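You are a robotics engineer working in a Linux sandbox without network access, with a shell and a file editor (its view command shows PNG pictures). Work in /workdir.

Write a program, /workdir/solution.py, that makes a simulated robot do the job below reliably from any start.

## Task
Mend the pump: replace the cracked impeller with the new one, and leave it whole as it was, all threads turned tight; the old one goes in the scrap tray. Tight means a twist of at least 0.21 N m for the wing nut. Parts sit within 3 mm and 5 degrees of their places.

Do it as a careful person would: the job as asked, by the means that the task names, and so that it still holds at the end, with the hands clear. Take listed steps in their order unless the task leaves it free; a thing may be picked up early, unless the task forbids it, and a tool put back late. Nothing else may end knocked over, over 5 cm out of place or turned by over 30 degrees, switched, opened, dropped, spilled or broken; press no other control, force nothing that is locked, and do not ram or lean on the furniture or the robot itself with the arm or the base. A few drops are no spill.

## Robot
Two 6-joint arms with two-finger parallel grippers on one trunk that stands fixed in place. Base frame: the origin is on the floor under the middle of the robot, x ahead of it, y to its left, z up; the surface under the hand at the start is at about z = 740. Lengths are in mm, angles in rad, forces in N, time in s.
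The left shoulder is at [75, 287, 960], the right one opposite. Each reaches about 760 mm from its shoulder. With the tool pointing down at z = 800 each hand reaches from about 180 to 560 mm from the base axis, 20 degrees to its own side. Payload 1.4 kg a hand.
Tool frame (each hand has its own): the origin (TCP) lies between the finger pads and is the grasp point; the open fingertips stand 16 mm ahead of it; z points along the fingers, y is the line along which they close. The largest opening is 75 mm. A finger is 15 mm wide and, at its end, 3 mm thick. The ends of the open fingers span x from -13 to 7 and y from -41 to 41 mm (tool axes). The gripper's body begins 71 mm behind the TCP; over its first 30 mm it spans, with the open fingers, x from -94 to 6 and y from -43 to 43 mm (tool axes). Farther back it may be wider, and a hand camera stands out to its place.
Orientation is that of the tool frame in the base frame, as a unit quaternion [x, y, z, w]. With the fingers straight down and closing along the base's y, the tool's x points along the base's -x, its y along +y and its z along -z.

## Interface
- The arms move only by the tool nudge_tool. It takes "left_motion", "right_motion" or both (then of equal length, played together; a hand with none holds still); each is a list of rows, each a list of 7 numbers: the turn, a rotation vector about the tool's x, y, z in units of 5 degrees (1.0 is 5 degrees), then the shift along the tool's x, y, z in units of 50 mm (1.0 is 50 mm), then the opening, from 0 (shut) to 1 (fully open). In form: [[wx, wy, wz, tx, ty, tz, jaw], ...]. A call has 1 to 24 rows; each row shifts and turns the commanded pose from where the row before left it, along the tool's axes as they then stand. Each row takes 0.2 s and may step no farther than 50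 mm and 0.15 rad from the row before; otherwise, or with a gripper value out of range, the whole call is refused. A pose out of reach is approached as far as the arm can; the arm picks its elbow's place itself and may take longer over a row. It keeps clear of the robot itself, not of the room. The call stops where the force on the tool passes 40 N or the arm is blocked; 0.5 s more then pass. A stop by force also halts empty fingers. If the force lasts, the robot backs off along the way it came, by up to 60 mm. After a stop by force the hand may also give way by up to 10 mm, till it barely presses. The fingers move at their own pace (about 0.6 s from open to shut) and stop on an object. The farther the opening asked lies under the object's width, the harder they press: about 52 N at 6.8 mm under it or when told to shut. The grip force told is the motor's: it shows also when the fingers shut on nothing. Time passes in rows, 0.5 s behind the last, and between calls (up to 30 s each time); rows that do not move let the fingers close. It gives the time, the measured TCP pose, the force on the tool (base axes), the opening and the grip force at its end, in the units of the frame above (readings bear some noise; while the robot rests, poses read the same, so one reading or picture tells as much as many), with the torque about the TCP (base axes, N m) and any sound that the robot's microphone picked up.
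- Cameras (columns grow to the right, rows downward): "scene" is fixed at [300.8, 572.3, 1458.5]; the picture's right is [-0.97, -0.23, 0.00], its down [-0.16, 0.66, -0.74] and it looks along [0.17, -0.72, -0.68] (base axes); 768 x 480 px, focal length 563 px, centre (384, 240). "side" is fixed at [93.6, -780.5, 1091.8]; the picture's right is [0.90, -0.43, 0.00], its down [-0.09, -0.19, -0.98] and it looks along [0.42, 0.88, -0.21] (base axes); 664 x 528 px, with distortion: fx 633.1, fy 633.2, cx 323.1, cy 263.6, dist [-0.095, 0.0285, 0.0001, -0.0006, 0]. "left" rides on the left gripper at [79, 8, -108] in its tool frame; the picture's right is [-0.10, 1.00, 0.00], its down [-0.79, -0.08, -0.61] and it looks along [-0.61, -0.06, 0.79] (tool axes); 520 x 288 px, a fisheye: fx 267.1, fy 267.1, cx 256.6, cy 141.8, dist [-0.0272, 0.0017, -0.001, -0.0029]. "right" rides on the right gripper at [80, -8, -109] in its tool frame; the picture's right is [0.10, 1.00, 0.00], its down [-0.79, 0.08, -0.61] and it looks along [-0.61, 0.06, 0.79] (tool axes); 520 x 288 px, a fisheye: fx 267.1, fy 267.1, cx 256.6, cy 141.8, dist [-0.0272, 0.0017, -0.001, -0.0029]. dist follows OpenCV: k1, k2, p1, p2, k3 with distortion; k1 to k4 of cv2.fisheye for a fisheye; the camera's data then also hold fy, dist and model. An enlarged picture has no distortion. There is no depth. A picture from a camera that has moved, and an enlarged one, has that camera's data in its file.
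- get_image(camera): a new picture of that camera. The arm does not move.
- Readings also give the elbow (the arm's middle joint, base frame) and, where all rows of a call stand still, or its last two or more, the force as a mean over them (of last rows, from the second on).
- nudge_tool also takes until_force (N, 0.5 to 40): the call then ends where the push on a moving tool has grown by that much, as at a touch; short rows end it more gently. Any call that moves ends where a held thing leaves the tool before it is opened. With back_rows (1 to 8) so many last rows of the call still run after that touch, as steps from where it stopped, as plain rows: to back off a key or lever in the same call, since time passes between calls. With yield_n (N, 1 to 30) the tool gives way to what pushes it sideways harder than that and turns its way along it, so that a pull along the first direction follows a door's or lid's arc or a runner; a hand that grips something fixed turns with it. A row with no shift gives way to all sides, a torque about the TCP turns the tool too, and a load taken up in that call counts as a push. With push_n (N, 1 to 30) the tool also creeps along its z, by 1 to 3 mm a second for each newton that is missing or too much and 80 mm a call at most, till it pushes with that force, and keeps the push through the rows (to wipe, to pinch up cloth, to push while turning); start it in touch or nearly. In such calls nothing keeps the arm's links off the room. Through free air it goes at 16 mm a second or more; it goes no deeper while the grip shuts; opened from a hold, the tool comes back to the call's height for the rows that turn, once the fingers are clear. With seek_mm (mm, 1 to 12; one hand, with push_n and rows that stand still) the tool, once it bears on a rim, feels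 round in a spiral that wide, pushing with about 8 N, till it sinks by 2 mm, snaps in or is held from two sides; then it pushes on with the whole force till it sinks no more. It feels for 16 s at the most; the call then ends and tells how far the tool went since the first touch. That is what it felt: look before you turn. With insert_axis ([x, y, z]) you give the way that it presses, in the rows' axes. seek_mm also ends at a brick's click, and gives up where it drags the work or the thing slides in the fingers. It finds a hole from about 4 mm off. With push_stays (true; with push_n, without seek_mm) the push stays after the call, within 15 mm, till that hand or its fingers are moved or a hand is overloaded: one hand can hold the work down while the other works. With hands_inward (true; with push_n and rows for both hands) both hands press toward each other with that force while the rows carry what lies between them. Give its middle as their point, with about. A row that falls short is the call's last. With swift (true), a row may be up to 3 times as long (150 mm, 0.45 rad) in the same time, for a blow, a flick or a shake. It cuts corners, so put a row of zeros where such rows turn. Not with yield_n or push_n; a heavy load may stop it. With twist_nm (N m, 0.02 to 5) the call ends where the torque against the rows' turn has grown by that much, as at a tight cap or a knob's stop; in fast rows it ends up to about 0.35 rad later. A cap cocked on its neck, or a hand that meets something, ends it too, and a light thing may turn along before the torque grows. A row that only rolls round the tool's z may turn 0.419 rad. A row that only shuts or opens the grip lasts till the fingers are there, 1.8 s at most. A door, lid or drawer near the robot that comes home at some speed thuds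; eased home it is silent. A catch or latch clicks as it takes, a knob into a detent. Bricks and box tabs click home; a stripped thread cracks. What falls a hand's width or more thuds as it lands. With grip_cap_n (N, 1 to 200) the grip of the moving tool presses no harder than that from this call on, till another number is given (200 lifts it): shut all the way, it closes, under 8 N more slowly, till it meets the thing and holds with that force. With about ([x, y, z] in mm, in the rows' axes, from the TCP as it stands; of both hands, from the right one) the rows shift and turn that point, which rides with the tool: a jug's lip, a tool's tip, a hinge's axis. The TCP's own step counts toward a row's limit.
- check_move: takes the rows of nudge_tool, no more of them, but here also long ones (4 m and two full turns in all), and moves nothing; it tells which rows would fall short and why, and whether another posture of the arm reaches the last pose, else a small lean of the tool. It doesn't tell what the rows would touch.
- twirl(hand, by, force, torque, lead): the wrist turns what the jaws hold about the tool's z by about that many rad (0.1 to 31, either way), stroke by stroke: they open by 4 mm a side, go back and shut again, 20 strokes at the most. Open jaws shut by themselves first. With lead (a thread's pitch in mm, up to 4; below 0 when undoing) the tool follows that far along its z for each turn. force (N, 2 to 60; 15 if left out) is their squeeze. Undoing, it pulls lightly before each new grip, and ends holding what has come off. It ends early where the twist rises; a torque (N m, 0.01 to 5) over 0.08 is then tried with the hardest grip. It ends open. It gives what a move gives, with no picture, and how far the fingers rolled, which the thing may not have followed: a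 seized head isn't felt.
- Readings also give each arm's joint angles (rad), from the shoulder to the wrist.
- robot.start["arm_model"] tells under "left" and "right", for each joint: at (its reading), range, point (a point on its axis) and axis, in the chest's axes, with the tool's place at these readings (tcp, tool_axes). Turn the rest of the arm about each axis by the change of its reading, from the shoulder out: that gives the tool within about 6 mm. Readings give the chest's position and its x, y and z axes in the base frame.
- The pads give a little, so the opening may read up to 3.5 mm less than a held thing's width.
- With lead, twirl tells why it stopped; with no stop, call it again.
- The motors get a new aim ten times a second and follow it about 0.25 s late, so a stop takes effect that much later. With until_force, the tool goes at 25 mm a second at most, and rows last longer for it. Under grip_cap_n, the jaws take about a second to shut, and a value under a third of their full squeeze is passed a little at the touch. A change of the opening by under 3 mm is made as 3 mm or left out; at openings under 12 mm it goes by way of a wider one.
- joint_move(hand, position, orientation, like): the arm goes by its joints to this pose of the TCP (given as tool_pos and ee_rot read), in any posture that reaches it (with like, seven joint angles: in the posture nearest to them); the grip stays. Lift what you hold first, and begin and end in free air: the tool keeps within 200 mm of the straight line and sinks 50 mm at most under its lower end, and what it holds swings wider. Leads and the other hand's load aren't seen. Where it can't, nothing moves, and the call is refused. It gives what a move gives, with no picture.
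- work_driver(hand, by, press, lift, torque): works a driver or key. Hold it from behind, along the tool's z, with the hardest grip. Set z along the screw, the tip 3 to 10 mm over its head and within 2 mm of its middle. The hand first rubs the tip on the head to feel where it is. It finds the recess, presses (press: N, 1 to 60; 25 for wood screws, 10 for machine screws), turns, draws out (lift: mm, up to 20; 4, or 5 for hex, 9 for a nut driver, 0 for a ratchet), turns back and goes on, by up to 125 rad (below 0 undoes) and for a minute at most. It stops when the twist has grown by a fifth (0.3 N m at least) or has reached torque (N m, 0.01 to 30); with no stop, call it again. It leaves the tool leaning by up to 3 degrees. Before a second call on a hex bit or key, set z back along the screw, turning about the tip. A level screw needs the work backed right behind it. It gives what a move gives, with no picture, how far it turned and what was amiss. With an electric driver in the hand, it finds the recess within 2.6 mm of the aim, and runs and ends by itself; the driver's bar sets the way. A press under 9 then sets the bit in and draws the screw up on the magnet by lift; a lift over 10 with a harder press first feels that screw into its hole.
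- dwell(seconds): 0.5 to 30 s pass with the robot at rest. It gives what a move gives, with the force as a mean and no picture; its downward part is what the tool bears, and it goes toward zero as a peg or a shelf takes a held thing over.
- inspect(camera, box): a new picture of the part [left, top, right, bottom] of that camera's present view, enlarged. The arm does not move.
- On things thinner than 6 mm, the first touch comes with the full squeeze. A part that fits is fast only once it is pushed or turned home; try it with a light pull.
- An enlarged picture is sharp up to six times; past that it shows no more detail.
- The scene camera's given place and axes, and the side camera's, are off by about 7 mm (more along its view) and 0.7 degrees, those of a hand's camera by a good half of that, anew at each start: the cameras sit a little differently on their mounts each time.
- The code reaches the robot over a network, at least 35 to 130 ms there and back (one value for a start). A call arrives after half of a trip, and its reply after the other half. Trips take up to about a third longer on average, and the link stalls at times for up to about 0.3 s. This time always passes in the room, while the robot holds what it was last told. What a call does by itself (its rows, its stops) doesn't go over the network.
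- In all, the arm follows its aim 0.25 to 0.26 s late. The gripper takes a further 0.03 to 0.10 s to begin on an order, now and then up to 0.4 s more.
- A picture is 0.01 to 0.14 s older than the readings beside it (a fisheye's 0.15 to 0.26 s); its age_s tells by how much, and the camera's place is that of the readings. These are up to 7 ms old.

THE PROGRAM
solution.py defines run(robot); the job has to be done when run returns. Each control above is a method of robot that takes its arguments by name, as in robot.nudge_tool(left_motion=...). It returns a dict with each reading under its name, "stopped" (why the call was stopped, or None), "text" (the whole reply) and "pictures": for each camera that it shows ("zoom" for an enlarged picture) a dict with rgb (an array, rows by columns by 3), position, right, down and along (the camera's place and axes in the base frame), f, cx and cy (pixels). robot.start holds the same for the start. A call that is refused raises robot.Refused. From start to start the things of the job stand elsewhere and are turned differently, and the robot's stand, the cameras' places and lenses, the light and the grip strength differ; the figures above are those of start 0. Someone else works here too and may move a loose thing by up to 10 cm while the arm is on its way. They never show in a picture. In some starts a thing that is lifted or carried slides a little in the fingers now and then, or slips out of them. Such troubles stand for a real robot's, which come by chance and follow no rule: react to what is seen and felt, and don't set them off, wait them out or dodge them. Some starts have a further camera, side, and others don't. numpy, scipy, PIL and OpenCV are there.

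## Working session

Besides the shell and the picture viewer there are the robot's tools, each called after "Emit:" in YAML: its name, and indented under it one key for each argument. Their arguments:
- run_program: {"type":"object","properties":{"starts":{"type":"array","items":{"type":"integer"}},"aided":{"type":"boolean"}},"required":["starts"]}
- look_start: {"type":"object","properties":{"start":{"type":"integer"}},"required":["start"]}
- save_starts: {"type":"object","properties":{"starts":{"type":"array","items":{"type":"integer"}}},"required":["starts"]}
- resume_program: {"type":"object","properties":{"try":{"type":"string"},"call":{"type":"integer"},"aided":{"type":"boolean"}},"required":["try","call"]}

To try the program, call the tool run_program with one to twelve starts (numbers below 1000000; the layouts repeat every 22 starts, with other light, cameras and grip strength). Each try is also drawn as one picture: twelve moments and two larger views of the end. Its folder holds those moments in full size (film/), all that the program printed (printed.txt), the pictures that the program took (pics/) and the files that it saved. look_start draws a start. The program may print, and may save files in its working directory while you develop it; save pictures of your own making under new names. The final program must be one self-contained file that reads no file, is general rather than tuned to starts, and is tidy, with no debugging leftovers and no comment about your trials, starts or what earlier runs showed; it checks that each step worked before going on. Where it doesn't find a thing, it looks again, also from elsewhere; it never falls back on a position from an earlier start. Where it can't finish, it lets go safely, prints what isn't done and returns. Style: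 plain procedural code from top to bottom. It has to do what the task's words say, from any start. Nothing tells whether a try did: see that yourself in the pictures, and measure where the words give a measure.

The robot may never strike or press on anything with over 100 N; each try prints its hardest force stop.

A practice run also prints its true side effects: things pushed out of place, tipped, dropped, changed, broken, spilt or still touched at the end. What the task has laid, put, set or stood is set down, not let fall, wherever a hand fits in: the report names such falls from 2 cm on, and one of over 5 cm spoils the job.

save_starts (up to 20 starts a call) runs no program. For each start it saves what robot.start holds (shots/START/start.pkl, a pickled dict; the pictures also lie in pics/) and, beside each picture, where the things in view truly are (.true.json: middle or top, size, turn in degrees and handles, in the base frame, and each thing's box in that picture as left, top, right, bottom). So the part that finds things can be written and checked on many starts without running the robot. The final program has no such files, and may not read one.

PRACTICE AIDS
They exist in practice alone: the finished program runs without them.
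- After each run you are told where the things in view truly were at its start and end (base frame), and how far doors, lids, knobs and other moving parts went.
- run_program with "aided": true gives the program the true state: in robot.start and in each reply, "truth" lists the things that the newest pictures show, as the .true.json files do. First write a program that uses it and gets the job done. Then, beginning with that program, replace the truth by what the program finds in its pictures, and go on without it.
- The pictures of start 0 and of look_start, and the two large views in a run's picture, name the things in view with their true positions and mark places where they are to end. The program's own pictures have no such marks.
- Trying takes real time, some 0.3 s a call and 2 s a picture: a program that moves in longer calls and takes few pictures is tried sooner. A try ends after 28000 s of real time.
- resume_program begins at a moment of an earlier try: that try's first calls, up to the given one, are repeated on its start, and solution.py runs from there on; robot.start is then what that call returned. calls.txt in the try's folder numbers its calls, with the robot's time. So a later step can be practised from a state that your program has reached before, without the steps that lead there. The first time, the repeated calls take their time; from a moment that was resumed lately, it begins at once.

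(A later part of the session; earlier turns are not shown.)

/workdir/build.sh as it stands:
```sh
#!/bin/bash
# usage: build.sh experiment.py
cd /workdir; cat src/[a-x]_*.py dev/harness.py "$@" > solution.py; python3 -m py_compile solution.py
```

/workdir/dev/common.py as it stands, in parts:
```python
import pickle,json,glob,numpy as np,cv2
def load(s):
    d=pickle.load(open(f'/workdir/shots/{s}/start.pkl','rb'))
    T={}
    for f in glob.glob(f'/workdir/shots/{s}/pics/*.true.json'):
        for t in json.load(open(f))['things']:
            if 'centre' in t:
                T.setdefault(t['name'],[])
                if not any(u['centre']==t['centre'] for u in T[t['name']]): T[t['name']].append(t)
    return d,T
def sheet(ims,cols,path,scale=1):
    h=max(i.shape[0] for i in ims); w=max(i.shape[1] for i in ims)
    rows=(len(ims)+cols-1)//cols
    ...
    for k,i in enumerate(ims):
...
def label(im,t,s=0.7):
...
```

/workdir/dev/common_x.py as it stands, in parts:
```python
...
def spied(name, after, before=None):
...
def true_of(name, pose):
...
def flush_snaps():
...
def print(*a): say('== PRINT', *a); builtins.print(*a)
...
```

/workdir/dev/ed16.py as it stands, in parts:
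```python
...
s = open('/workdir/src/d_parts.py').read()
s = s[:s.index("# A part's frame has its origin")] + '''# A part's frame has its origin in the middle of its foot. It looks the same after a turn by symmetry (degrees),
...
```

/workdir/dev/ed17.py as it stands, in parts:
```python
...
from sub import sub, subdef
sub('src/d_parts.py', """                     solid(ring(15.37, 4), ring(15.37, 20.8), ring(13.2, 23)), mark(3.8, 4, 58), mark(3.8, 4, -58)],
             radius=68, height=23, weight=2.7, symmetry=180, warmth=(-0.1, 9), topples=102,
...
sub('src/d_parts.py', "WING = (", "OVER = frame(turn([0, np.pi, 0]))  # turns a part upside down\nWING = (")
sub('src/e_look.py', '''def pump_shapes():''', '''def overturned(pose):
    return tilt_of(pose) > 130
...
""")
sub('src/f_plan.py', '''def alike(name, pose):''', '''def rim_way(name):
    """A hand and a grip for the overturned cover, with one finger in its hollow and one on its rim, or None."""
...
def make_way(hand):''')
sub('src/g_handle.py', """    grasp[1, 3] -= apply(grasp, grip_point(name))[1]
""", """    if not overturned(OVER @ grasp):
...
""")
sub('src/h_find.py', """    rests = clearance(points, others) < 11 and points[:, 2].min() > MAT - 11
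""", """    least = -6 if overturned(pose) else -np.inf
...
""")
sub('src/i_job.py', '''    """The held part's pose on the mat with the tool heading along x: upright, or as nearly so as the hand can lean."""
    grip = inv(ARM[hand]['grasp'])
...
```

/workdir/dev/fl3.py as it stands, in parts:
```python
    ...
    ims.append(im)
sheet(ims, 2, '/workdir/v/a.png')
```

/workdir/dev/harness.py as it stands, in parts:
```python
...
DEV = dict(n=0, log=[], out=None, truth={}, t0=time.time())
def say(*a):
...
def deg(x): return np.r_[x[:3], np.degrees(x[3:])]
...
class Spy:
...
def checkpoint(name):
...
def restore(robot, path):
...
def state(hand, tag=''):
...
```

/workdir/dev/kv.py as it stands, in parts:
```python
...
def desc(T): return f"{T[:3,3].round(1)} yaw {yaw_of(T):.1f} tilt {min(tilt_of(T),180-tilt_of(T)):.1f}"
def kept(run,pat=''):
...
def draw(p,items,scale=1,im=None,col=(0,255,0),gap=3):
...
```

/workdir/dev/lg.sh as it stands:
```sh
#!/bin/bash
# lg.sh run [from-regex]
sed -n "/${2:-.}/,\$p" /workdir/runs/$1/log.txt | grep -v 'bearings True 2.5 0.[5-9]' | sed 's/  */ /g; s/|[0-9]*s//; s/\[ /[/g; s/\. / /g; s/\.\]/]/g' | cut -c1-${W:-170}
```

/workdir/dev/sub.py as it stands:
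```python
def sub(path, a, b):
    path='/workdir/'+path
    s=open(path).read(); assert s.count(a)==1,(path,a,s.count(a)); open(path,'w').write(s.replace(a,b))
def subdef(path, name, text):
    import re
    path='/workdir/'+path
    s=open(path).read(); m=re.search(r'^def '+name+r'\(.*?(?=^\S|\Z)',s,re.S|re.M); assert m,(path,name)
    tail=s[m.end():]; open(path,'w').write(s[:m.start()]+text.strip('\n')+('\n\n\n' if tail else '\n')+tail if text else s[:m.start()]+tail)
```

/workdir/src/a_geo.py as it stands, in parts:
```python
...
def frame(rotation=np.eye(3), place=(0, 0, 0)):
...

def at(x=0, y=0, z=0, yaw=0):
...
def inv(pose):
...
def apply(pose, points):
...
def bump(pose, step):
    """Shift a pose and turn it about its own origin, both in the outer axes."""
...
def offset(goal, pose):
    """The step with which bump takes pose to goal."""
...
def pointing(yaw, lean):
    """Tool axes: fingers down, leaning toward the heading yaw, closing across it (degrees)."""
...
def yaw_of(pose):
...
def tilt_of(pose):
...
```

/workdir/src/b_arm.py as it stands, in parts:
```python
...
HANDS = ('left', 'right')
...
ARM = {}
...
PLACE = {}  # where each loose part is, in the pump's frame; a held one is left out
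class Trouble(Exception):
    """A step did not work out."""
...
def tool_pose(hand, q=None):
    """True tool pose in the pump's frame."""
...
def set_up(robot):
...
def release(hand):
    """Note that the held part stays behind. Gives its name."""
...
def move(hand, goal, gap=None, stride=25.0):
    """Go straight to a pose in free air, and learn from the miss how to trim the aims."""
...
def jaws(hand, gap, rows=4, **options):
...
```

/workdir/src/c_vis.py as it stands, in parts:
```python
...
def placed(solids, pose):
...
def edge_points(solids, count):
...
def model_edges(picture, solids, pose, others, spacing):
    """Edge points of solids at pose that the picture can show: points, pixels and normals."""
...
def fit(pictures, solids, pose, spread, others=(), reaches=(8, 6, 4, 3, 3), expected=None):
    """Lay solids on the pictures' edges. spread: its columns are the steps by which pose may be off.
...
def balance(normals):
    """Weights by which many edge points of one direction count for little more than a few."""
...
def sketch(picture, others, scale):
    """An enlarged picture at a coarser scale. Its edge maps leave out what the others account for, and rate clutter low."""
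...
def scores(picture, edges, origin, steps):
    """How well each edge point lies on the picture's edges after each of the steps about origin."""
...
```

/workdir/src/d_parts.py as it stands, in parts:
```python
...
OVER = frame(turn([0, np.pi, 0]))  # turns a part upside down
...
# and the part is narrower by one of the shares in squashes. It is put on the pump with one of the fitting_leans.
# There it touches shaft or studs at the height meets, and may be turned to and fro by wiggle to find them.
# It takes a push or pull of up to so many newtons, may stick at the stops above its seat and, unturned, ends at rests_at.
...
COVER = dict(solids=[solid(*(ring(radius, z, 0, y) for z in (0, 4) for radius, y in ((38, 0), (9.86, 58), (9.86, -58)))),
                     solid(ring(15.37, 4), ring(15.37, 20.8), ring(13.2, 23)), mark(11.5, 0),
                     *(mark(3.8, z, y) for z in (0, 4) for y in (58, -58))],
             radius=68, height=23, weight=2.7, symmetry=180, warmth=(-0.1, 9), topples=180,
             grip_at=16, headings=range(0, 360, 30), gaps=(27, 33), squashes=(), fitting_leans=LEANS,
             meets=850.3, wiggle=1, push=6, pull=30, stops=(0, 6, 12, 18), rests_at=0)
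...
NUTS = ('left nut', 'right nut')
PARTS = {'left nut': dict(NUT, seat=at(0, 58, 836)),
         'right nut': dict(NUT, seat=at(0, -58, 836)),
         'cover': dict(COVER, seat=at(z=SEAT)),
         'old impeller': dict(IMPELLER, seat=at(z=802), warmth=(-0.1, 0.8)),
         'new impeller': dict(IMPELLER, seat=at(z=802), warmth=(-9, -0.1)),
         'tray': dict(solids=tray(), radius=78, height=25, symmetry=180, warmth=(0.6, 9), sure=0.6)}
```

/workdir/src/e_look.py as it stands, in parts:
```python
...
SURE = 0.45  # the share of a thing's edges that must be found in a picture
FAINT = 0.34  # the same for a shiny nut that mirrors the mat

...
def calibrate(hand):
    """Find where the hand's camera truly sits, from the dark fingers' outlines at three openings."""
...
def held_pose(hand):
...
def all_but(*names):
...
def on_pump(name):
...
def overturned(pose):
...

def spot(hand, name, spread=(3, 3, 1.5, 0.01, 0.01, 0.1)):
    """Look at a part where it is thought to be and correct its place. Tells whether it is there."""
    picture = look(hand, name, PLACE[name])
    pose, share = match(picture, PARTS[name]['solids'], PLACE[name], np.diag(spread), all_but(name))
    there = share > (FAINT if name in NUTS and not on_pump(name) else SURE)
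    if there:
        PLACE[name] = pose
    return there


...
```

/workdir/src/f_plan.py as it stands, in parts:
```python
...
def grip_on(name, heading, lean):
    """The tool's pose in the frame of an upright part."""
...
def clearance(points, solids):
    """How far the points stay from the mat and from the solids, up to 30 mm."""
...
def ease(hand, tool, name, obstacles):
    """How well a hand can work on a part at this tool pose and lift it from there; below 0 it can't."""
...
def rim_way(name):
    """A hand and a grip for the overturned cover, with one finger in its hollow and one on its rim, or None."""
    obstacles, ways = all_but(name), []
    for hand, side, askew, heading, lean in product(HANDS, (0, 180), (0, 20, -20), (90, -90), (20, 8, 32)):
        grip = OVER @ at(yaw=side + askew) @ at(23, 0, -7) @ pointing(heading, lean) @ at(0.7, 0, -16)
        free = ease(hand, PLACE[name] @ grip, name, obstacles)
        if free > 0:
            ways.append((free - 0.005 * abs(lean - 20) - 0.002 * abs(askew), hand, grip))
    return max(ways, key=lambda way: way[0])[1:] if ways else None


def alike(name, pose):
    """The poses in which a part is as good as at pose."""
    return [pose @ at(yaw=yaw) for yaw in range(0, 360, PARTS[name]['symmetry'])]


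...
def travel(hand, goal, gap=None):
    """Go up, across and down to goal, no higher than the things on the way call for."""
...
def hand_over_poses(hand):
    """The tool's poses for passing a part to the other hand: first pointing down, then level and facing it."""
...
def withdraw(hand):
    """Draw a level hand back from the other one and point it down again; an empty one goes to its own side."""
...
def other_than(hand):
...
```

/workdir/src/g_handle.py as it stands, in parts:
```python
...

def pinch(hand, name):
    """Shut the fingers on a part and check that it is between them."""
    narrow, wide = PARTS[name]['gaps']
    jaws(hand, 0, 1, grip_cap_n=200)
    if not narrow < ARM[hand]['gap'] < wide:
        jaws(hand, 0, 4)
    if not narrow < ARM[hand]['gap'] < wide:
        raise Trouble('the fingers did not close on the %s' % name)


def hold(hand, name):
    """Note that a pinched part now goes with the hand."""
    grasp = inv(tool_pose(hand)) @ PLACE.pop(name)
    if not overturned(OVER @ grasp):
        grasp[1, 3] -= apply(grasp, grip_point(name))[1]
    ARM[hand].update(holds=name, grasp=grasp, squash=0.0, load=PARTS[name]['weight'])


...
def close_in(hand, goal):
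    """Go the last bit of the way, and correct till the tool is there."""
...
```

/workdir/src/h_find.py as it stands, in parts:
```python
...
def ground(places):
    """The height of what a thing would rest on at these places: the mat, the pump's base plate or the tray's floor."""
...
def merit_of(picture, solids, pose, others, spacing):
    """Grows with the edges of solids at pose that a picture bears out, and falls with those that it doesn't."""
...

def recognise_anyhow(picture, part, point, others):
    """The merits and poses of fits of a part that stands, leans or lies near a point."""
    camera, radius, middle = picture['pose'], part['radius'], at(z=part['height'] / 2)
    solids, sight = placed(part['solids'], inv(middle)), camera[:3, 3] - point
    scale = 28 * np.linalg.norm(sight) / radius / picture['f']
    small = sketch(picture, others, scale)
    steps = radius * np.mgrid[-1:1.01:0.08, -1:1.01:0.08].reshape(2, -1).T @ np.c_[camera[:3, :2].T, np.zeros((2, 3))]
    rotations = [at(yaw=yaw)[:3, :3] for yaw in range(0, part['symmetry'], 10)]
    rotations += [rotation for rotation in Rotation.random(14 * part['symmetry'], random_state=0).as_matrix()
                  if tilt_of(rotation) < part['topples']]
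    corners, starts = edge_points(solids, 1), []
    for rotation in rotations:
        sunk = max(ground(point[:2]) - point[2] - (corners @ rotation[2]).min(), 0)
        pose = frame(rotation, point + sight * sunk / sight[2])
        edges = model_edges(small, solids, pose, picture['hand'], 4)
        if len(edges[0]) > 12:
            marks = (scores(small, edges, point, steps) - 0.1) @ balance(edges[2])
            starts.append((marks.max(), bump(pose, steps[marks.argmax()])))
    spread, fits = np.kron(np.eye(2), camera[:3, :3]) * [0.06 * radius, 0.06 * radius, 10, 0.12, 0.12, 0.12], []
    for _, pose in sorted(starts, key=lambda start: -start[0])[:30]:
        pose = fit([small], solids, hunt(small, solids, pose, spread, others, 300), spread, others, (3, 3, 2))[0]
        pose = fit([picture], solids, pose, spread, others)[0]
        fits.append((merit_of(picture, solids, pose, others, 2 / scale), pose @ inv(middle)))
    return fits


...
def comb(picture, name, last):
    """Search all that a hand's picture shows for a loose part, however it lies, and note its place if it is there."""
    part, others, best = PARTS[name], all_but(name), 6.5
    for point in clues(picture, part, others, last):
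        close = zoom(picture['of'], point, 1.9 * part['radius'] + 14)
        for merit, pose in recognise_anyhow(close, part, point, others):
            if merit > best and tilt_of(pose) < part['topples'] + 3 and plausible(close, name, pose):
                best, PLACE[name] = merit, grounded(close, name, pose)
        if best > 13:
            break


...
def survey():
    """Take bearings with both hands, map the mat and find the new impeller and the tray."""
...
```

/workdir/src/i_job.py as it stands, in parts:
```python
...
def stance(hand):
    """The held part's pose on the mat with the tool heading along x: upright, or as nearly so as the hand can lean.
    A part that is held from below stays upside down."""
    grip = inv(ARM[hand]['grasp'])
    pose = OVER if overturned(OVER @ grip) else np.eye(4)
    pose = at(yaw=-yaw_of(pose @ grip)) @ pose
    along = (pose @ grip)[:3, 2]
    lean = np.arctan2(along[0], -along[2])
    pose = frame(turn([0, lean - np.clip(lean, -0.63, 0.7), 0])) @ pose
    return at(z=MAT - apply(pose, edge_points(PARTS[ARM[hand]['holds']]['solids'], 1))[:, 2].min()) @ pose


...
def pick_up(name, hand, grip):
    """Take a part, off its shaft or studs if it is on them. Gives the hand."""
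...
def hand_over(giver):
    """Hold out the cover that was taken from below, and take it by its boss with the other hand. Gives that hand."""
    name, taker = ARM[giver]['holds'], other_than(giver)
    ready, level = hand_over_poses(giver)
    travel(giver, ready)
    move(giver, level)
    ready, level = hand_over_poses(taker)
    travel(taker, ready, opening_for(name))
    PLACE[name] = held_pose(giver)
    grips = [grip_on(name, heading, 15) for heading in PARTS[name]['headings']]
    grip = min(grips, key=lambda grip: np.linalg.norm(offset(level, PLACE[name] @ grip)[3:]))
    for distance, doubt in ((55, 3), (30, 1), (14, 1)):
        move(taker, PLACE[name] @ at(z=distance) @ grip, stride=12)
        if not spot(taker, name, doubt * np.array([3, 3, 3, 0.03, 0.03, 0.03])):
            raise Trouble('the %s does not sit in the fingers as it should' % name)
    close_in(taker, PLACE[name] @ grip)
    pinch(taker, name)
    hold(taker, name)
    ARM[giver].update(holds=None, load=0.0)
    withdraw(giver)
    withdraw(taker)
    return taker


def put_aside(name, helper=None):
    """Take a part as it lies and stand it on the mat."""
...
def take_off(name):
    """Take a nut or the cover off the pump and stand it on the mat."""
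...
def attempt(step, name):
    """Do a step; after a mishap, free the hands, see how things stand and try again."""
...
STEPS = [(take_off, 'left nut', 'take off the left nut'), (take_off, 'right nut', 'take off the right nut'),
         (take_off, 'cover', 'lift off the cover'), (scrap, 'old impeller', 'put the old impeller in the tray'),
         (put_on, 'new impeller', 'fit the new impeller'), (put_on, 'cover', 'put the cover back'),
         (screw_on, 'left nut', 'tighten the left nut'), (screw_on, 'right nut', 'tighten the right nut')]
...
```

```bash
cd /workdir/dev; cat > fl6.py <<'EOF'
from kv import *
import time
ARM.update(left=dict(holds=None), right=dict(holds=None))
p = kept('052_start219', '0369')[0]; PLACE.update(p['place']); PLACE.pop('cover', None)
part = PARTS['cover']; others = all_but('cover'); point = np.array([-67, -49, 784.])
true = at(-85.5, -74, 775.5, 22.5) @ OVER
pose, share, _ = fit([p], part['solids'], true, np.diag([3, 3, 3, .05, .05, .05]), others)
camera, radius, middle = p['pose'], part['radius'], at(z=part['height'] / 2)
solids, sight = placed(part['solids'], inv(middle)), camera[:3, 3] - point
scale = 28 * np.linalg.norm(sight) / radius / p['f']
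print(desc(pose), share, merit_of(p, part['solids'], pose, others, 2 / scale))
small = sketch(p, others, scale)
steps = radius * np.mgrid[-1:1.01:0.08, -1:1.01:0.08].reshape(2, -1).T @ np.c_[camera[:3, :2].T, np.zeros((2, 3))]
rotations = [at(yaw=yaw)[:3, :3] for yaw in range(0, 180, 10)] + [(at(yaw=yaw) @ OVER)[:3, :3] for yaw in range(0, 180, 10)]
rotations += list(Rotation.random(14 * part['symmetry'], random_state=0).as_matrix())
corners, starts = edge_points(solids, 1), []
for i, rotation in enumerate(rotations):
    sunk = max(ground(point[:2]) - point[2] - (corners @ rotation[2]).min(), 0)
    ps = frame(rotation, point + sight * sunk / sight[2])
    edges = model_edges(small, solids, ps, p['hand'], 4)
    if len(edges[0]) > 12:
        marks = (scores(small, edges, point, steps) - 0.1) @ balance(edges[2])
        starts.append((marks.max(), i, bump(ps, steps[marks.argmax()])))
starts.sort(key=lambda s: -s[0])
for k, (m, i, ps) in enumerate(starts[:200]):
    if k < 12 or i < 36 or tilt_of(ps) > 160: print(k, round(m, 2), i, ps[:3, 3].round(), round(yaw_of(ps)), round(tilt_of(ps)))
sheet([draw(p, [(part['solids'], pose)]), cv2.resize(np.uint8(np.clip(small['maps'].max(0), 0, 1) * 255), (520, 520))], 2, '/workdir/v/a.png')
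EOF
python3 fl6.py
```

```text
[-85.3 -74.5 775.2] yaw 23.6 tilt 1.3 0.8529411764705882 13.334999649015685
0 5.91 2399 [-72. -67. 773.] -157 102
1 5.3 1497 [-76. -70. 760.] -160 127
2 4.94 269 [-73. -68. 765.] 30 115
3 4.78 1292 [-73. -68. 765.] 19 119
4 4.74 1530 [-76. -70. 760.] 20 132
5 4.55 1149 [-97. -12. 784.] -161 107
6 4.47 1254 [-76. -70. 760.] -167 134
7 4.39 1234 [-58. -28. 808.] -41 162
8 4.32 1715 [-84. -61. 776.] -152 113
9 4.31 2214 [-112.  -13.  788.] 19 119
10 4.23 1102 [-76. -76. 756.] -167 137
11 4.1 2542 [-88. -58. 770.] -148 125
53 3.41 1830 [-53. -31. 812.] -51 162
64 3.33 31 [-56. -26. 812.] 130 180
72 3.29 627 [-56. -26. 812.] -48 166
93 3.2 35 [-102.  -16.  763.] 170 180
100 3.17 1409 [-104.  -11.  763.] -14 161
106 3.13 1406 [-78. -72. 756.] -167 170
108 3.12 865 [-58. -28. 808.] -90 161
120 3.06 1052 [-56. -26. 812.] 122 173
126 3.04 2078 [-53. -25. 817.] 128 166
140 2.97 1123 [-63.  -6. 816.] -66 165
164 2.9 1441 [-78. -72. 756.] 22 167
176 2.87 20 [-78. -72. 756.] 20 180
```

View /workdir/v/a.png

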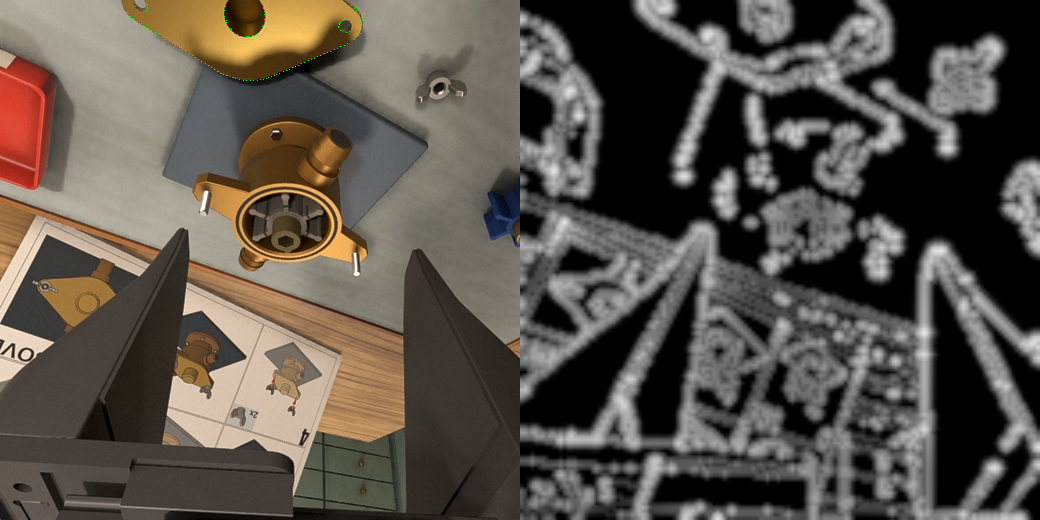

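```bash
cd /workdir; cat > dev/ed18.py <<'EOF'
import sys; sys.path.insert(0, '/workdir/dev')
from sub import sub, subdef
sub('src/d_parts.py', "warmth=(-0.1, 9), topples=180,", "warmth=(-0.1, 9), topples=102, rim_gaps=(22, 31),")
sub('src/d_parts.py', "# There it touches shaft", "# A part with rim_gaps can also lie upside down; the opening lies within these when it is gripped by hollow and rim.\n# On the pump it touches shaft")
sub('src/h_find.py', """    rotations = [at(yaw=yaw)[:3, :3] for yaw in range(0, part['symmetry'], 10)]
    rotations += [rotation for rotation in Rotation.random(14 * part['symmetry'], random_state=0).as_matrix()
                  if tilt_of(rotation) < part['topples']]
    corners, starts = edge_points(solids, 1), []
    for rotation in rotations:
""", """    rotations = [(at(yaw=yaw) @ side)[:3, :3] for side in (np.eye(4), OVER) for yaw in range(0, part['symmetry'], 10)]
    rotations += list(Rotation.random(14 * part['symmetry'], random_state=0).as_matrix())
    corners, starts = edge_points(solids, 1), []
    for rotation in [rotation for rotation in rotations if can_rest(part, rotation)]:
""")
sub('src/h_find.py', "def recognise_anyhow(", '''def can_rest(part, pose, slack=0):
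    """Whether a part can come to rest so tilted."""
    return tilt_of(pose) < part['topples'] + slack or 'rim_gaps' in part and overturned(pose)


def recognise_anyhow(''')
sub('src/h_find.py', "tilt_of(pose) < part['topples'] + 3 and", "can_rest(part, pose, 3) and")
sub('src/g_handle.py', "    narrow, wide = PARTS[name]['gaps']\n", "    narrow, wide = PARTS[name]['rim_gaps' if from_below(inv(tool_pose(hand)) @ PLACE[name]) else 'gaps']\n")
sub('src/g_handle.py', "    if not overturned(OVER @ grasp):\n", "    if not from_below(grasp):\n")
sub('src/g_handle.py', "def pinch(hand, name):", '''def from_below(grasp):
    """Whether the fingers come at a part from under its foot."""
    return tilt_of(grasp) < 45


def pinch(hand, name):''')
sub('src/i_job.py', "OVER if overturned(OVER @ grip) else", "OVER if from_below(ARM[hand]['grasp']) else")
sub('src/f_plan.py', "at(23, 0, -7)", "at(24, 0, -7)")
EOF
python3 dev/ed18.py; cat > dev/p0.py <<'EOF'
spied('rim_way', lambda r, n: say('== rim', r and r[0], r and desc(r[1]), r and desc(PLACE[n] @ r[1])))
spied('withdraw', lambda r, h: state(h, '== withdrawn ' + h))
spied('close_in', lambda r, h, g: say('close in', h, deg(offset(g, tool_pose(h))).round(1), ARM[h]['force']))
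spied('hand_over', lambda r, h: say('== handed over', r, desc(held_pose(r))))
EOF
cat > dev/p2.py <<'EOF'
def run(robot):
    robot = restore(robot, '052_start219/cp_379.pkl')
    try:
        DEV['verbose'] = True
        take_off('cover'); checkpoint(DEV['n'])
    except Exception:
        import traceback; say(traceback.format_exc())
    finally: flush_snaps()
EOF
./build.sh dev/common_x.py dev/p0.py dev/p2.py; tail -3 runs/052_start219/calls.txt
```

```text
388 604.9 s nudge_tool
389 606.0 s nudge_tool
390 607.4 s nudge_tool
```

Emit:
resume_program:
  try: "052_start219"
  call: 379

```text
start 219: the program ran to its end; ended at 647 s after 44 calls; force stops 0; side effects: none; picture: runs/053_start219/film.png
truly, at the start (base frame, mm): new impeller middle [398.0, 93.0, 774.0], turned -139.0 degrees; pump cover middle [455.0, -100.0, 843.0], turned -90.0 degrees; wing nut middle [455.0, -42.0, 846.0], turned -90.0 degrees; wing nut middle [455.0, -158.0, 846.0], turned -90.0 degrees; scrap tray top [525.0, -330.0, 756.0], turned -90.0 degrees; pump body middle [455.0, -100.0, 801.0], turned -90.0 degrees; pump work board middle [455.0, -100.0, 750.0], turned -90.0 degrees; scrap tray middle [525.0, -330.0, 764.0], turned -90.0 degrees
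truly, at the end (base frame, mm): new impeller middle [398.0, 93.0, 774.0], turned -139.0 degrees; pump cover middle [412.0, 197.0, 763.0], turned -19.0 degrees; wing nut middle [352.0, -42.0, 762.0], turned 128.0 degrees; wing nut middle [364.0, -206.0, 762.0], turned 120.0 degrees; cracked impeller middle [455.0, -100.0, 824.0], turned -90.0 degrees; scrap tray top [525.0, -330.0, 756.0], turned -90.0 degrees; green sector lens middle [399.0, 200.0, 547.0], turned -30.0 degrees; pump body middle [455.0, -100.0, 801.0], turned -90.0 degrees; pump work board middle [455.0, -100.0, 750.0], turned -90.0 degrees; scrap tray middle [525.0, -330.0, 764.0], turned -90.0 degrees; lamp work board middle [450.0, -100.0, 516.0], turned -90.0 degrees; small winch gear middle [730.0, 230.0, 524.0], turned -90.0 degrees
```

```bash
cd /workdir; W=200 dev/lg.sh 053_start219 | tail -70
```

```text
#379 == rim right [24 6.1 -7.8] yaw 90.0 tilt 20.0 [-109.8 -76.7 785 ] yaw -67.8 tilt 23.4
#380 nudge_tool right 20 t 584.3 [348.9, -171.1, 841.6] F [-1.5, -0.2, 0.0] T [0.04, 0.04, 0.03] gap 75.0 0.0 
#381 nudge_tool right 3 t 585.6 [350.5, -171.1, 841.8] F [2.2, 1.0, -0.1] T [-0.04, 0.07, -0.03] gap 45.0 0.1 
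#381 travel right [-110.3 -75.9 841.2] yaw -67.7 tilt 23.2 err [-0.4 0.8 1.2] 45.0
#383 spot cover True 1 0.87 [-84.5 -75.5 774.7] yaw 22.7 tilt 3.9 [1.1 -1.6 -1.4 0.7 -0.7 0.3] 
#384 nudge_tool right 7 t 588.2 [348.1, -177.3, 807.1] F [-0.5, 0.6, -0.9] T [0.0, 0.01, -0.01] gap 45.0 0.0 
#386 spot cover True 1 0.77 [-85.5 -74.6 775.7] yaw 22.9 tilt 3.5 [-0.9 0.8 1.1 0.4 -0.1 0.2] 
#387 nudge_tool right 4 t 590.1 [348.7, -177.4, 798.0] F [-1.1, -0.2, -0.4] T [0.02, 0.03, 0.0] gap 45.0 0.1 
#388 nudge_tool right 5 t 591.6 [348.6, -177.5, 786.9] F [0.0, 1.4, -0.1] T [-0.03, 0.0, -0.02] gap 45.0 0.2 
#388 close in right [0 0.9 -0.6 0.2 -0 0 ] [0 1.4 -0.1]
#389 nudge_tool right 1 {'grip_cap_n': 200} t 593.1 [351.7, -179.4, 790.0] F [0.4, 0.2, 1.8] T [-0.03, -0.16, 0.01] gap 25.4 53.2 
#389 pinch cover [-106.7 -80.6 787.9] yaw -67.4 tilt 23.4 F [0.4 0.2 1.8] T [-0.03 -0.16 0.01] gap 25.4 53.2
#390 nudge_tool right 17 t 597.1 [425.5, -145.0, 982.6] F [4.6, 1.5, -0.5] T [-0.1, 0.0, -0.02] gap 25.4 54.0 
#391 nudge_tool right 3 t 598.3 [424.8, -144.9, 981.5] F [0.9, 0.5, -1.0] T [-0.08, -0.01, 0.01] gap 25.4 53.3 
#391 travel right [-32.8 -48.7 980 ] yaw -0.5 tilt 10.4 err [0.9 0.2 -0 ] 25.4
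#392 nudge_tool right 16 t 602.1 [459.1, 1.4, 995.6] F [1.1, 0.2, -2.8] T [-0.05, -0.02, -0.06] gap 25.4 53.6 
#393 nudge_tool left 14 t 605.5 [423.2, 183.0, 979.9] F [2.4, 0.3, 0.2] T [0.0, 0.03, 0.01] gap 75.0 0.0 
#394 nudge_tool left 3 t 606.6 [424.7, 183.6, 979.0] F [1.7, 0.0, 0.4] T [-0.01, 0.04, -0.01] gap 45.0 0.0 
#394 travel left [-33.1 291.1 980.1] yaw -0.3 tilt 9.6 err [-0.4 0 0.1] 45.0
#395 nudge_tool left 16 t 610.4 [455.7, 84.1, 1010.3] F [-0.9, 0.8, 0.2] T [-0.01, -0.02, 0.0] gap 45.0 0.0 
#397 spot cover True 1 0.66 [7.8 109.2 1012.1] yaw 98.5 tilt 87.0 [-3.2 -3.3 5.2 -2.6 -1.5 3.4] 
#398 nudge_tool left 5 t 612.5 [446.0, 57.6, 1014.0] F [-0.9, 0.4, 0.5] T [0.05, 0.01, -0.03] gap 45.0 0.0 
#400 spot cover True 1 0.64 [10.3 109.6 1012.2] yaw 97.8 tilt 87.3 [2.5 0.4 0.1 0.2 0.7 -0.7] 
#401 nudge_tool left 4 t 614.4 [450.1, 42.8, 1015.2] F [-0.5, -0.7, -0.5] T [-0.05, 0.0, 0.04] gap 45.0 0.0 
#403 spot cover True 1 0.56 [10.8 110 1011.5] yaw 97.4 tilt 87.7 [0.4 0.4 -0.7 0.4 0 -0.5] 
#404 nudge_tool left 6 t 616.8 [451.9, 30.5, 1015.7] F [-2.2, 1.3, 0.7] T [0.03, 0.01, 0.0] gap 45.0 0.1 
#404 close in left [0.9 -0.7 1.1 0.1 -0.1 0.2] [-2.2 1.31 0.7 ]
#405 nudge_tool left 1 {'grip_cap_n': 200} t 617.7 [452.0, 30.4, 1015.9] F [-0.9, 1.4, 0.0] T [0.01, 0.03, 0.0] gap 30.1 53.6 
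#405 pinch cover [3.4 132.2 1009.6] yaw 179.2 tilt 87.8 F [-0.9 1.4 0 ] T [0.01 0.03 0 ] gap 30.1 53.6
#406 nudge_tool right 1 t 618.7 [458.3, 1.7, 999.6] F [0.0, -0.2, -3.1] T [0.01, -0.02, -0.01] gap 45.4 0.1 
#407 nudge_tool right 6 t 620.4 [447.2, -35.1, 996.8] F [0.2, -0.5, 0.3] T [0.01, 0.0, -0.03] gap 45.4 0.0 
#408 nudge_tool right 16 t 624.2 [423.6, -145.0, 982.6] F [-0.2, -0.8, -0.9] T [0.05, -0.02, 0.0] gap 45.4 0.1 
#409 nudge_tool right 14 t 627.6 [250.8, -351.2, 987.8] F [-1.2, 1.6, -0.9] T [-0.05, -0.03, -0.07] gap 45.4 0.0 
#410 nudge_tool right 3 t 628.8 [250.8, -350.4, 985.0] F [-0.3, 0.3, -1.7] T [-0.01, -0.03, 0.05] gap 45.4 0.0 
#410 travel right [-205.3 -248.3 987 ] yaw -0.3 tilt 0.5 err [-0.9 0.1 -3 ] 45.4
#410 == withdrawn right [-205.3 -248.3 987 ] yaw -0.3 tilt 0.5 F [-0.3 0.3 -1.7] T [-0.01 -0.03 0.05] gap 45.4 0.0
#411 nudge_tool left 6 t 630.6 [439.2, 64.7, 1007.2] F [-0.3, -0.7, -1.5] T [0.06, 0.05, 0.0] gap 30.1 54.2 
#412 nudge_tool left 16 t 634.3 [424.8, 185.0, 982.6] F [1.3, -0.5, 0.2] T [-0.01, -0.01, 0.01] gap 30.1 54.1 
#412 == withdrawn left [-32.7 291.1 982.4] yaw -0.1 tilt 10.9 F [1.3 -0.5 0.2] T [-0.01 -0.01 0.01] gap 30.1 54.1
#412 == handed over left [-29.9 291 959.1] yaw 89.7 tilt 4.1
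#412 parking (None,) [-30 300 752.1] yaw 71.6 tilt 0.0
#413 nudge_tool left 10 t 637.1 [421.4, 193.2, 831.9] F [-0.4, -0.8, 0.0] T [0.01, -0.03, 0.08] gap 30.1 54.0 
#414 nudge_tool left 4 t 638.4 [422.3, 193.4, 808.1] F [2.7, -2.5, 0.7] T [0.03, 0.05, 0.06] gap 30.1 54.0 
#414 travel left [-36.9 302.3 807.7] yaw -18.2 tilt 15.3 err [-2.7 0.9 2.6] 30.1
#416 examine True 0.0 30.1 1 0.69 [-34.6 300 784.6] yaw 71.9 tilt 0.7 [-1.1 -0.1 -0.6 -0.6 0.3 0.2] 
#416 parking (None,) [-45 300 752.1] yaw 71.1 tilt 0.0
#417 nudge_tool left 5 t 640.7 [410.8, 192.4, 792.1] F [2.2, -0.7, -0.3] T [-0.04, 0.02, 0.01] gap 30.1 53.5 
#417 carry err [-0.9 -0.1 2.4] trim [2 -0.7 -0.5]
#418 nudge_tool left 8 t 642.9 [411.8, 193.4, 776.8] F [-3.0, -0.6, 0.9] T [0.16, -0.02, 0.04] gap 30.1 53.8 
#418 bear 0 [-45.1 301.2 753.2] yaw 71.4 tilt 0.1 F [-3 -1 1] 30.1
#419 nudge_tool left 3 t 644.1 [411.5, 193.2, 776.9] F [-0.1, -0.7, 1.4] T [0.11, -0.02, 0.04] gap 30.1 54.3 
#420 nudge_tool left 1 t 645.0 [411.5, 193.1, 776.9] F [0.0, 0.1, 0.9] T [0.03, 0.07, 0.04] gap 45.0 0.1 
#421 nudge_tool left 6 t 646.8 [412.1, 193.3, 813.1] F [-0.3, -0.1, 0.1] T [-0.02, 0.06, 0.0] gap 45.0 0.0 
#421 let go [-47.8 301.7 813 ] yaw -18.7 tilt 15.1 F [-0.3 -0.1 0.1] T [-0.02 0.06 0 ] gap 45.0 0.0
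#423 spot cover True 1 0.67 [-45 300.6 754 ] yaw 71.6 tilt 0.3 [0.4 -0.3 0.6 0.3 0 0.3] 
#423 checkpoint 423
```

View /workdir/runs/053_start219/film.png

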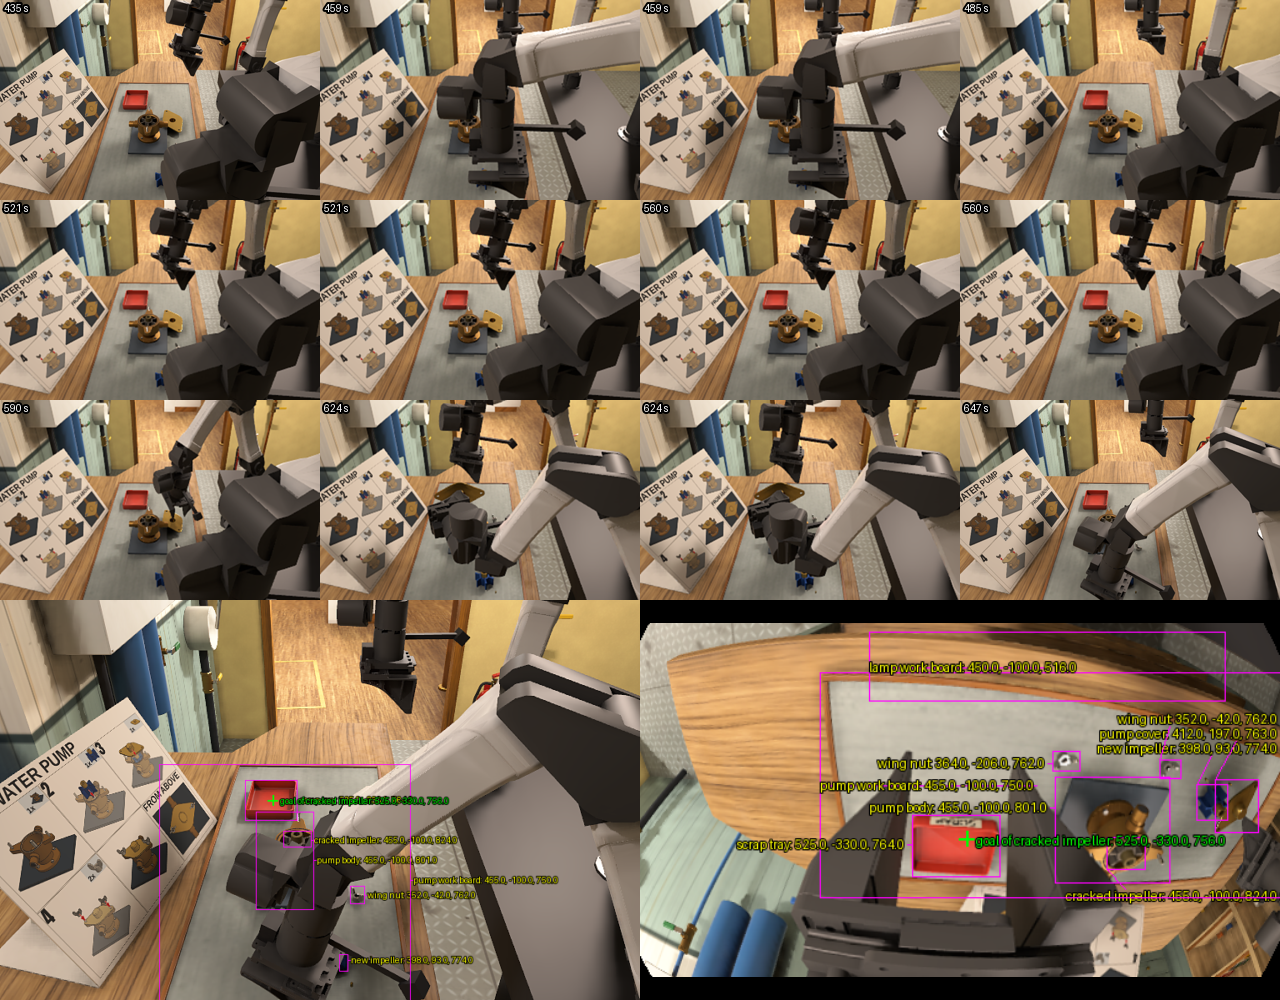

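```bash
cd /workdir/dev; cat > fl7.py <<'EOF'
from kv import *
import sys
ps = kept(sys.argv[1], sys.argv[2])
sheet([label(draw(p, [(COVER['solids'], p['place']['cover'])] if 'cover' in p['place'] else []), p['file']) for p in ps], 3, '/workdir/v/a.png')
EOF
python3 fl7.py 053_start219 '(0386|0397|0400|0403|0416|0423)_z'; cat o2.py; cat o1.py | head -40
```

```text
AROUND = AROUND[:4]
def run(robot):
    robot = restore(robot, CP)
    try:
        for shift, yaw, z in TRIALS:
            say('== trial', shift, yaw, z)
            try:
                hand = fetch('cover', alike('cover', PARTS['cover']['seat']))
                seat = best_target(hand, alike('cover', PARTS['cover']['seat']))
                target = at(*shift, 0, yaw) @ raised(seat, z)
                travel(hand, at(z=15) @ target @ inv(ARM[hand]['grasp'])); examine(hand); carry_to(hand, target, 5); carry_to(hand, target, 5)
                jaws(hand, 46, 4); release(hand); move(hand, at(z=40) @ tool_pose(hand))
            except Trouble as e: say('== trouble', e); free_hands()
            first = [1]
            def step(name):
                if first and first.pop(): raise Trouble('staged slip')
                take_off(name)
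            attempt(step, 'cover')
            say('== recovered', desc(PLACE['cover']), true_of('cover', PLACE['cover']))
    except Exception:
        import traceback; say(traceback.format_exc())
    flush_snaps()
CP='040_start139/cp_260.pkl'
TRIALS=[((14,-10),0,858),((-4,8),-6,860),((-20,0),25,860),((3,-5),4,858),((0,25),-15,860)]
CP='034_start110/cp_306.pkl'; FIRST=['old impeller']
ORDER = [('lay','old impeller'),('drop','right nut'),('drop','old impeller'),('drop','left nut'),('topple','old impeller'),('lay','left nut'),('drop','right nut'),('drop','old impeller'),('lay','right nut'),('drop','left nut')]
```

View /workdir/v/a.png

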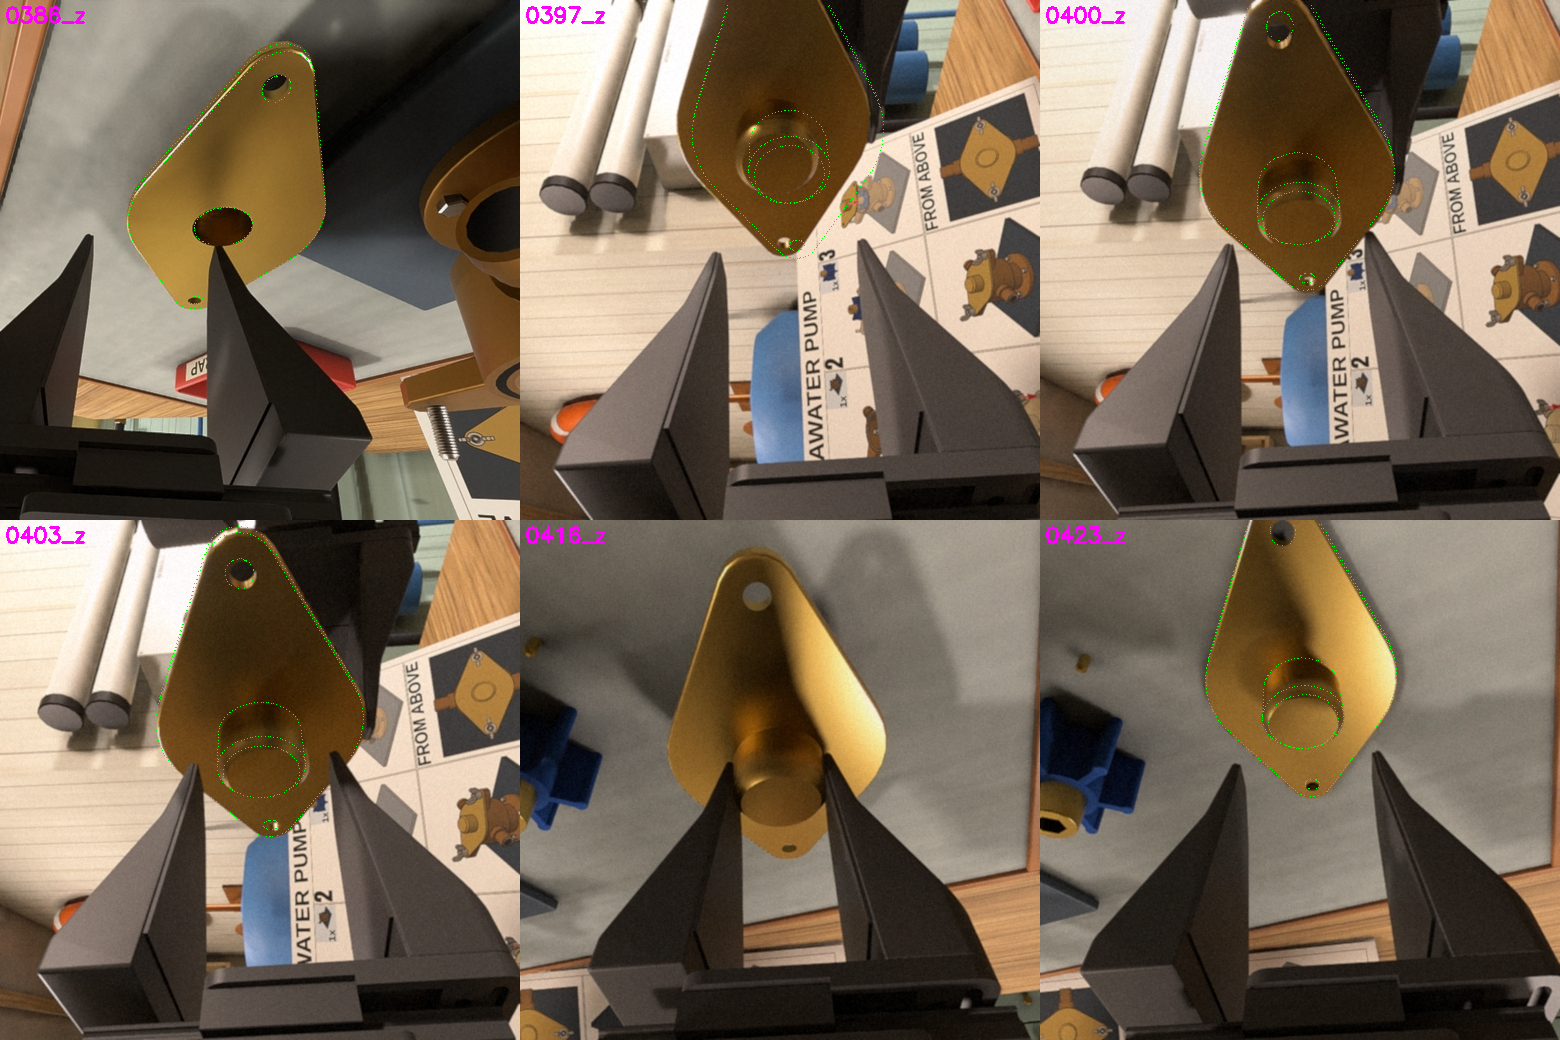

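```bash
cd /workdir; cat > dev/ed19.py <<'EOF'
import sys; sys.path.insert(0, '/workdir/dev')
from sub import sub, subdef
sub('src/e_look.py', "def spot(hand, name, spread=(3, 3, 1.5, 0.01, 0.01, 0.1)):", "def spot(hand, name, spread=(3, 3, 1.5, 0.01, 0.01, 0.1), sure=SURE):")
sub('src/e_look.py', "not on_pump(name) else SURE)", "not on_pump(name) else sure)")
sub('src/e_look.py', "# the same for a shiny nut that mirrors the mat", "# the same for a shiny nut that mirrors the mat, or a part that is turned from the light")
sub('src/i_job.py', "doubt * np.array([3, 3, 3, 0.03, 0.03, 0.03])):", "doubt * np.array([3, 3, 3, 0.03, 0.03, 0.03]), FAINT):")
EOF
python3 dev/ed19.py; cat > dev/p3.py <<'EOF'
def give_back(rng):
    name = 'cover'; obstacles = all_but(name)
    for _ in range(3):
        ways = [(ease(h, PLACE[name] @ grip_on(name, hd, 15), name, obstacles), h, grip_on(name, hd, 15)) for h in HANDS for hd in (90, 270)]
        ways = [w for w in ways if w[0] > 0.02]
        if ways: break
        put_aside(name)
    _, giver, grip = ways[rng.integers(len(ways))]
    pick_up(name, giver, grip); taker = other_than(giver)
    ready, level = hand_over_poses(giver); travel(giver, ready); move(giver, level)
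    ready, level = hand_over_poses(taker); travel(taker, ready, 45)
    PLACE[name] = held_pose(giver)
    grips = [OVER @ at(yaw=s) @ at(24, 0, -7) @ pointing(h, 20) @ at(0.7, 0, -16) for s in (0, 180) for h in (90, -90)]
    grips = sorted(grips, key=lambda g: np.linalg.norm(offset(level, PLACE[name] @ g)[3:]))[:2]
    grip = max(grips, key=lambda g: (PLACE[name] @ g)[2, 3])
    for distance, doubt in ((55, 3), (30, 1), (14, 1)):
        move(taker, PLACE[name] @ at(z=-distance) @ grip, stride=12)
        if not spot(taker, name, doubt * np.array([3, 3, 3, 0.03, 0.03, 0.03]), FAINT): raise Trouble('staging: not seen')
    close_in(taker, PLACE[name] @ grip); pinch(taker, name); hold(taker, name)
    ARM[giver].update(holds=None, load=0.0); withdraw(giver); withdraw(taker)
    return taker
def drop_over(hand, rng):
    name, grip = 'cover', inv(ARM[hand]['grasp']); obstacles = all_but(name); pts = edge_points(COVER['solids'], 5)
    for _ in range(3000):
        a, r = rng.uniform(50, 310), rng.uniform(65, 170)
        x, y = r * np.cos(np.radians(a)), r * np.sin(np.radians(a))
        if x < -105: continue
        pose = at(x, y, rng.choice([810, 840, 890]), rng.uniform(0, 360)) @ OVER
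        if clearance(apply(pose, pts), obstacles) > 8 and clearance(apply(at(z=30) @ pose, pts), obstacles) > 8 and ease(hand, pose @ grip, name, obstacles) > 0.05: break
    say('== trial', hand, desc(pose))
    travel(hand, pose @ inv(ARM[hand]['grasp'])); jaws(hand, 45, 4); release(hand); move(hand, at(z=40) @ tool_pose(hand))
def trials(count, seed):
    rng = np.random.default_rng(seed)
    for i in range(count):
        try: drop_over(give_back(rng), rng)
        except Trouble as e: say('== staging trouble', e)
        checkpoint(f"d{DEV['n']}")
        first = [1]
        def step(name):
            if first and first.pop(): raise Trouble('staged slip')
            take_off(name)
        attempt(step, 'cover')
        say('== recovered', desc(PLACE['cover']), true_of('cover', PLACE['cover']))
EOF
cat > dev/p4.py <<'EOF'
def run(robot):
    robot = Spy(robot)
    try:
        set_up(robot)
        PLACE.update({name: PARTS[name]['seat'] for name in (*NUTS, 'cover', 'old impeller')})
        for h in HANDS: calibrate(h)
        survey()
        for s, n, _ in STEPS[:3]: attempt(s, n)
        trials(4, int(1000 * abs(robot.start['left_joint angles'][0] + robot.start['right_tool_pos'][0])))
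    except Exception:
        import traceback; say(traceback.format_exc())
    finally: flush_snaps()
EOF
./build.sh dev/common_x.py dev/p0.py dev/p3.py dev/p4.py
```

```text
(no output)
```

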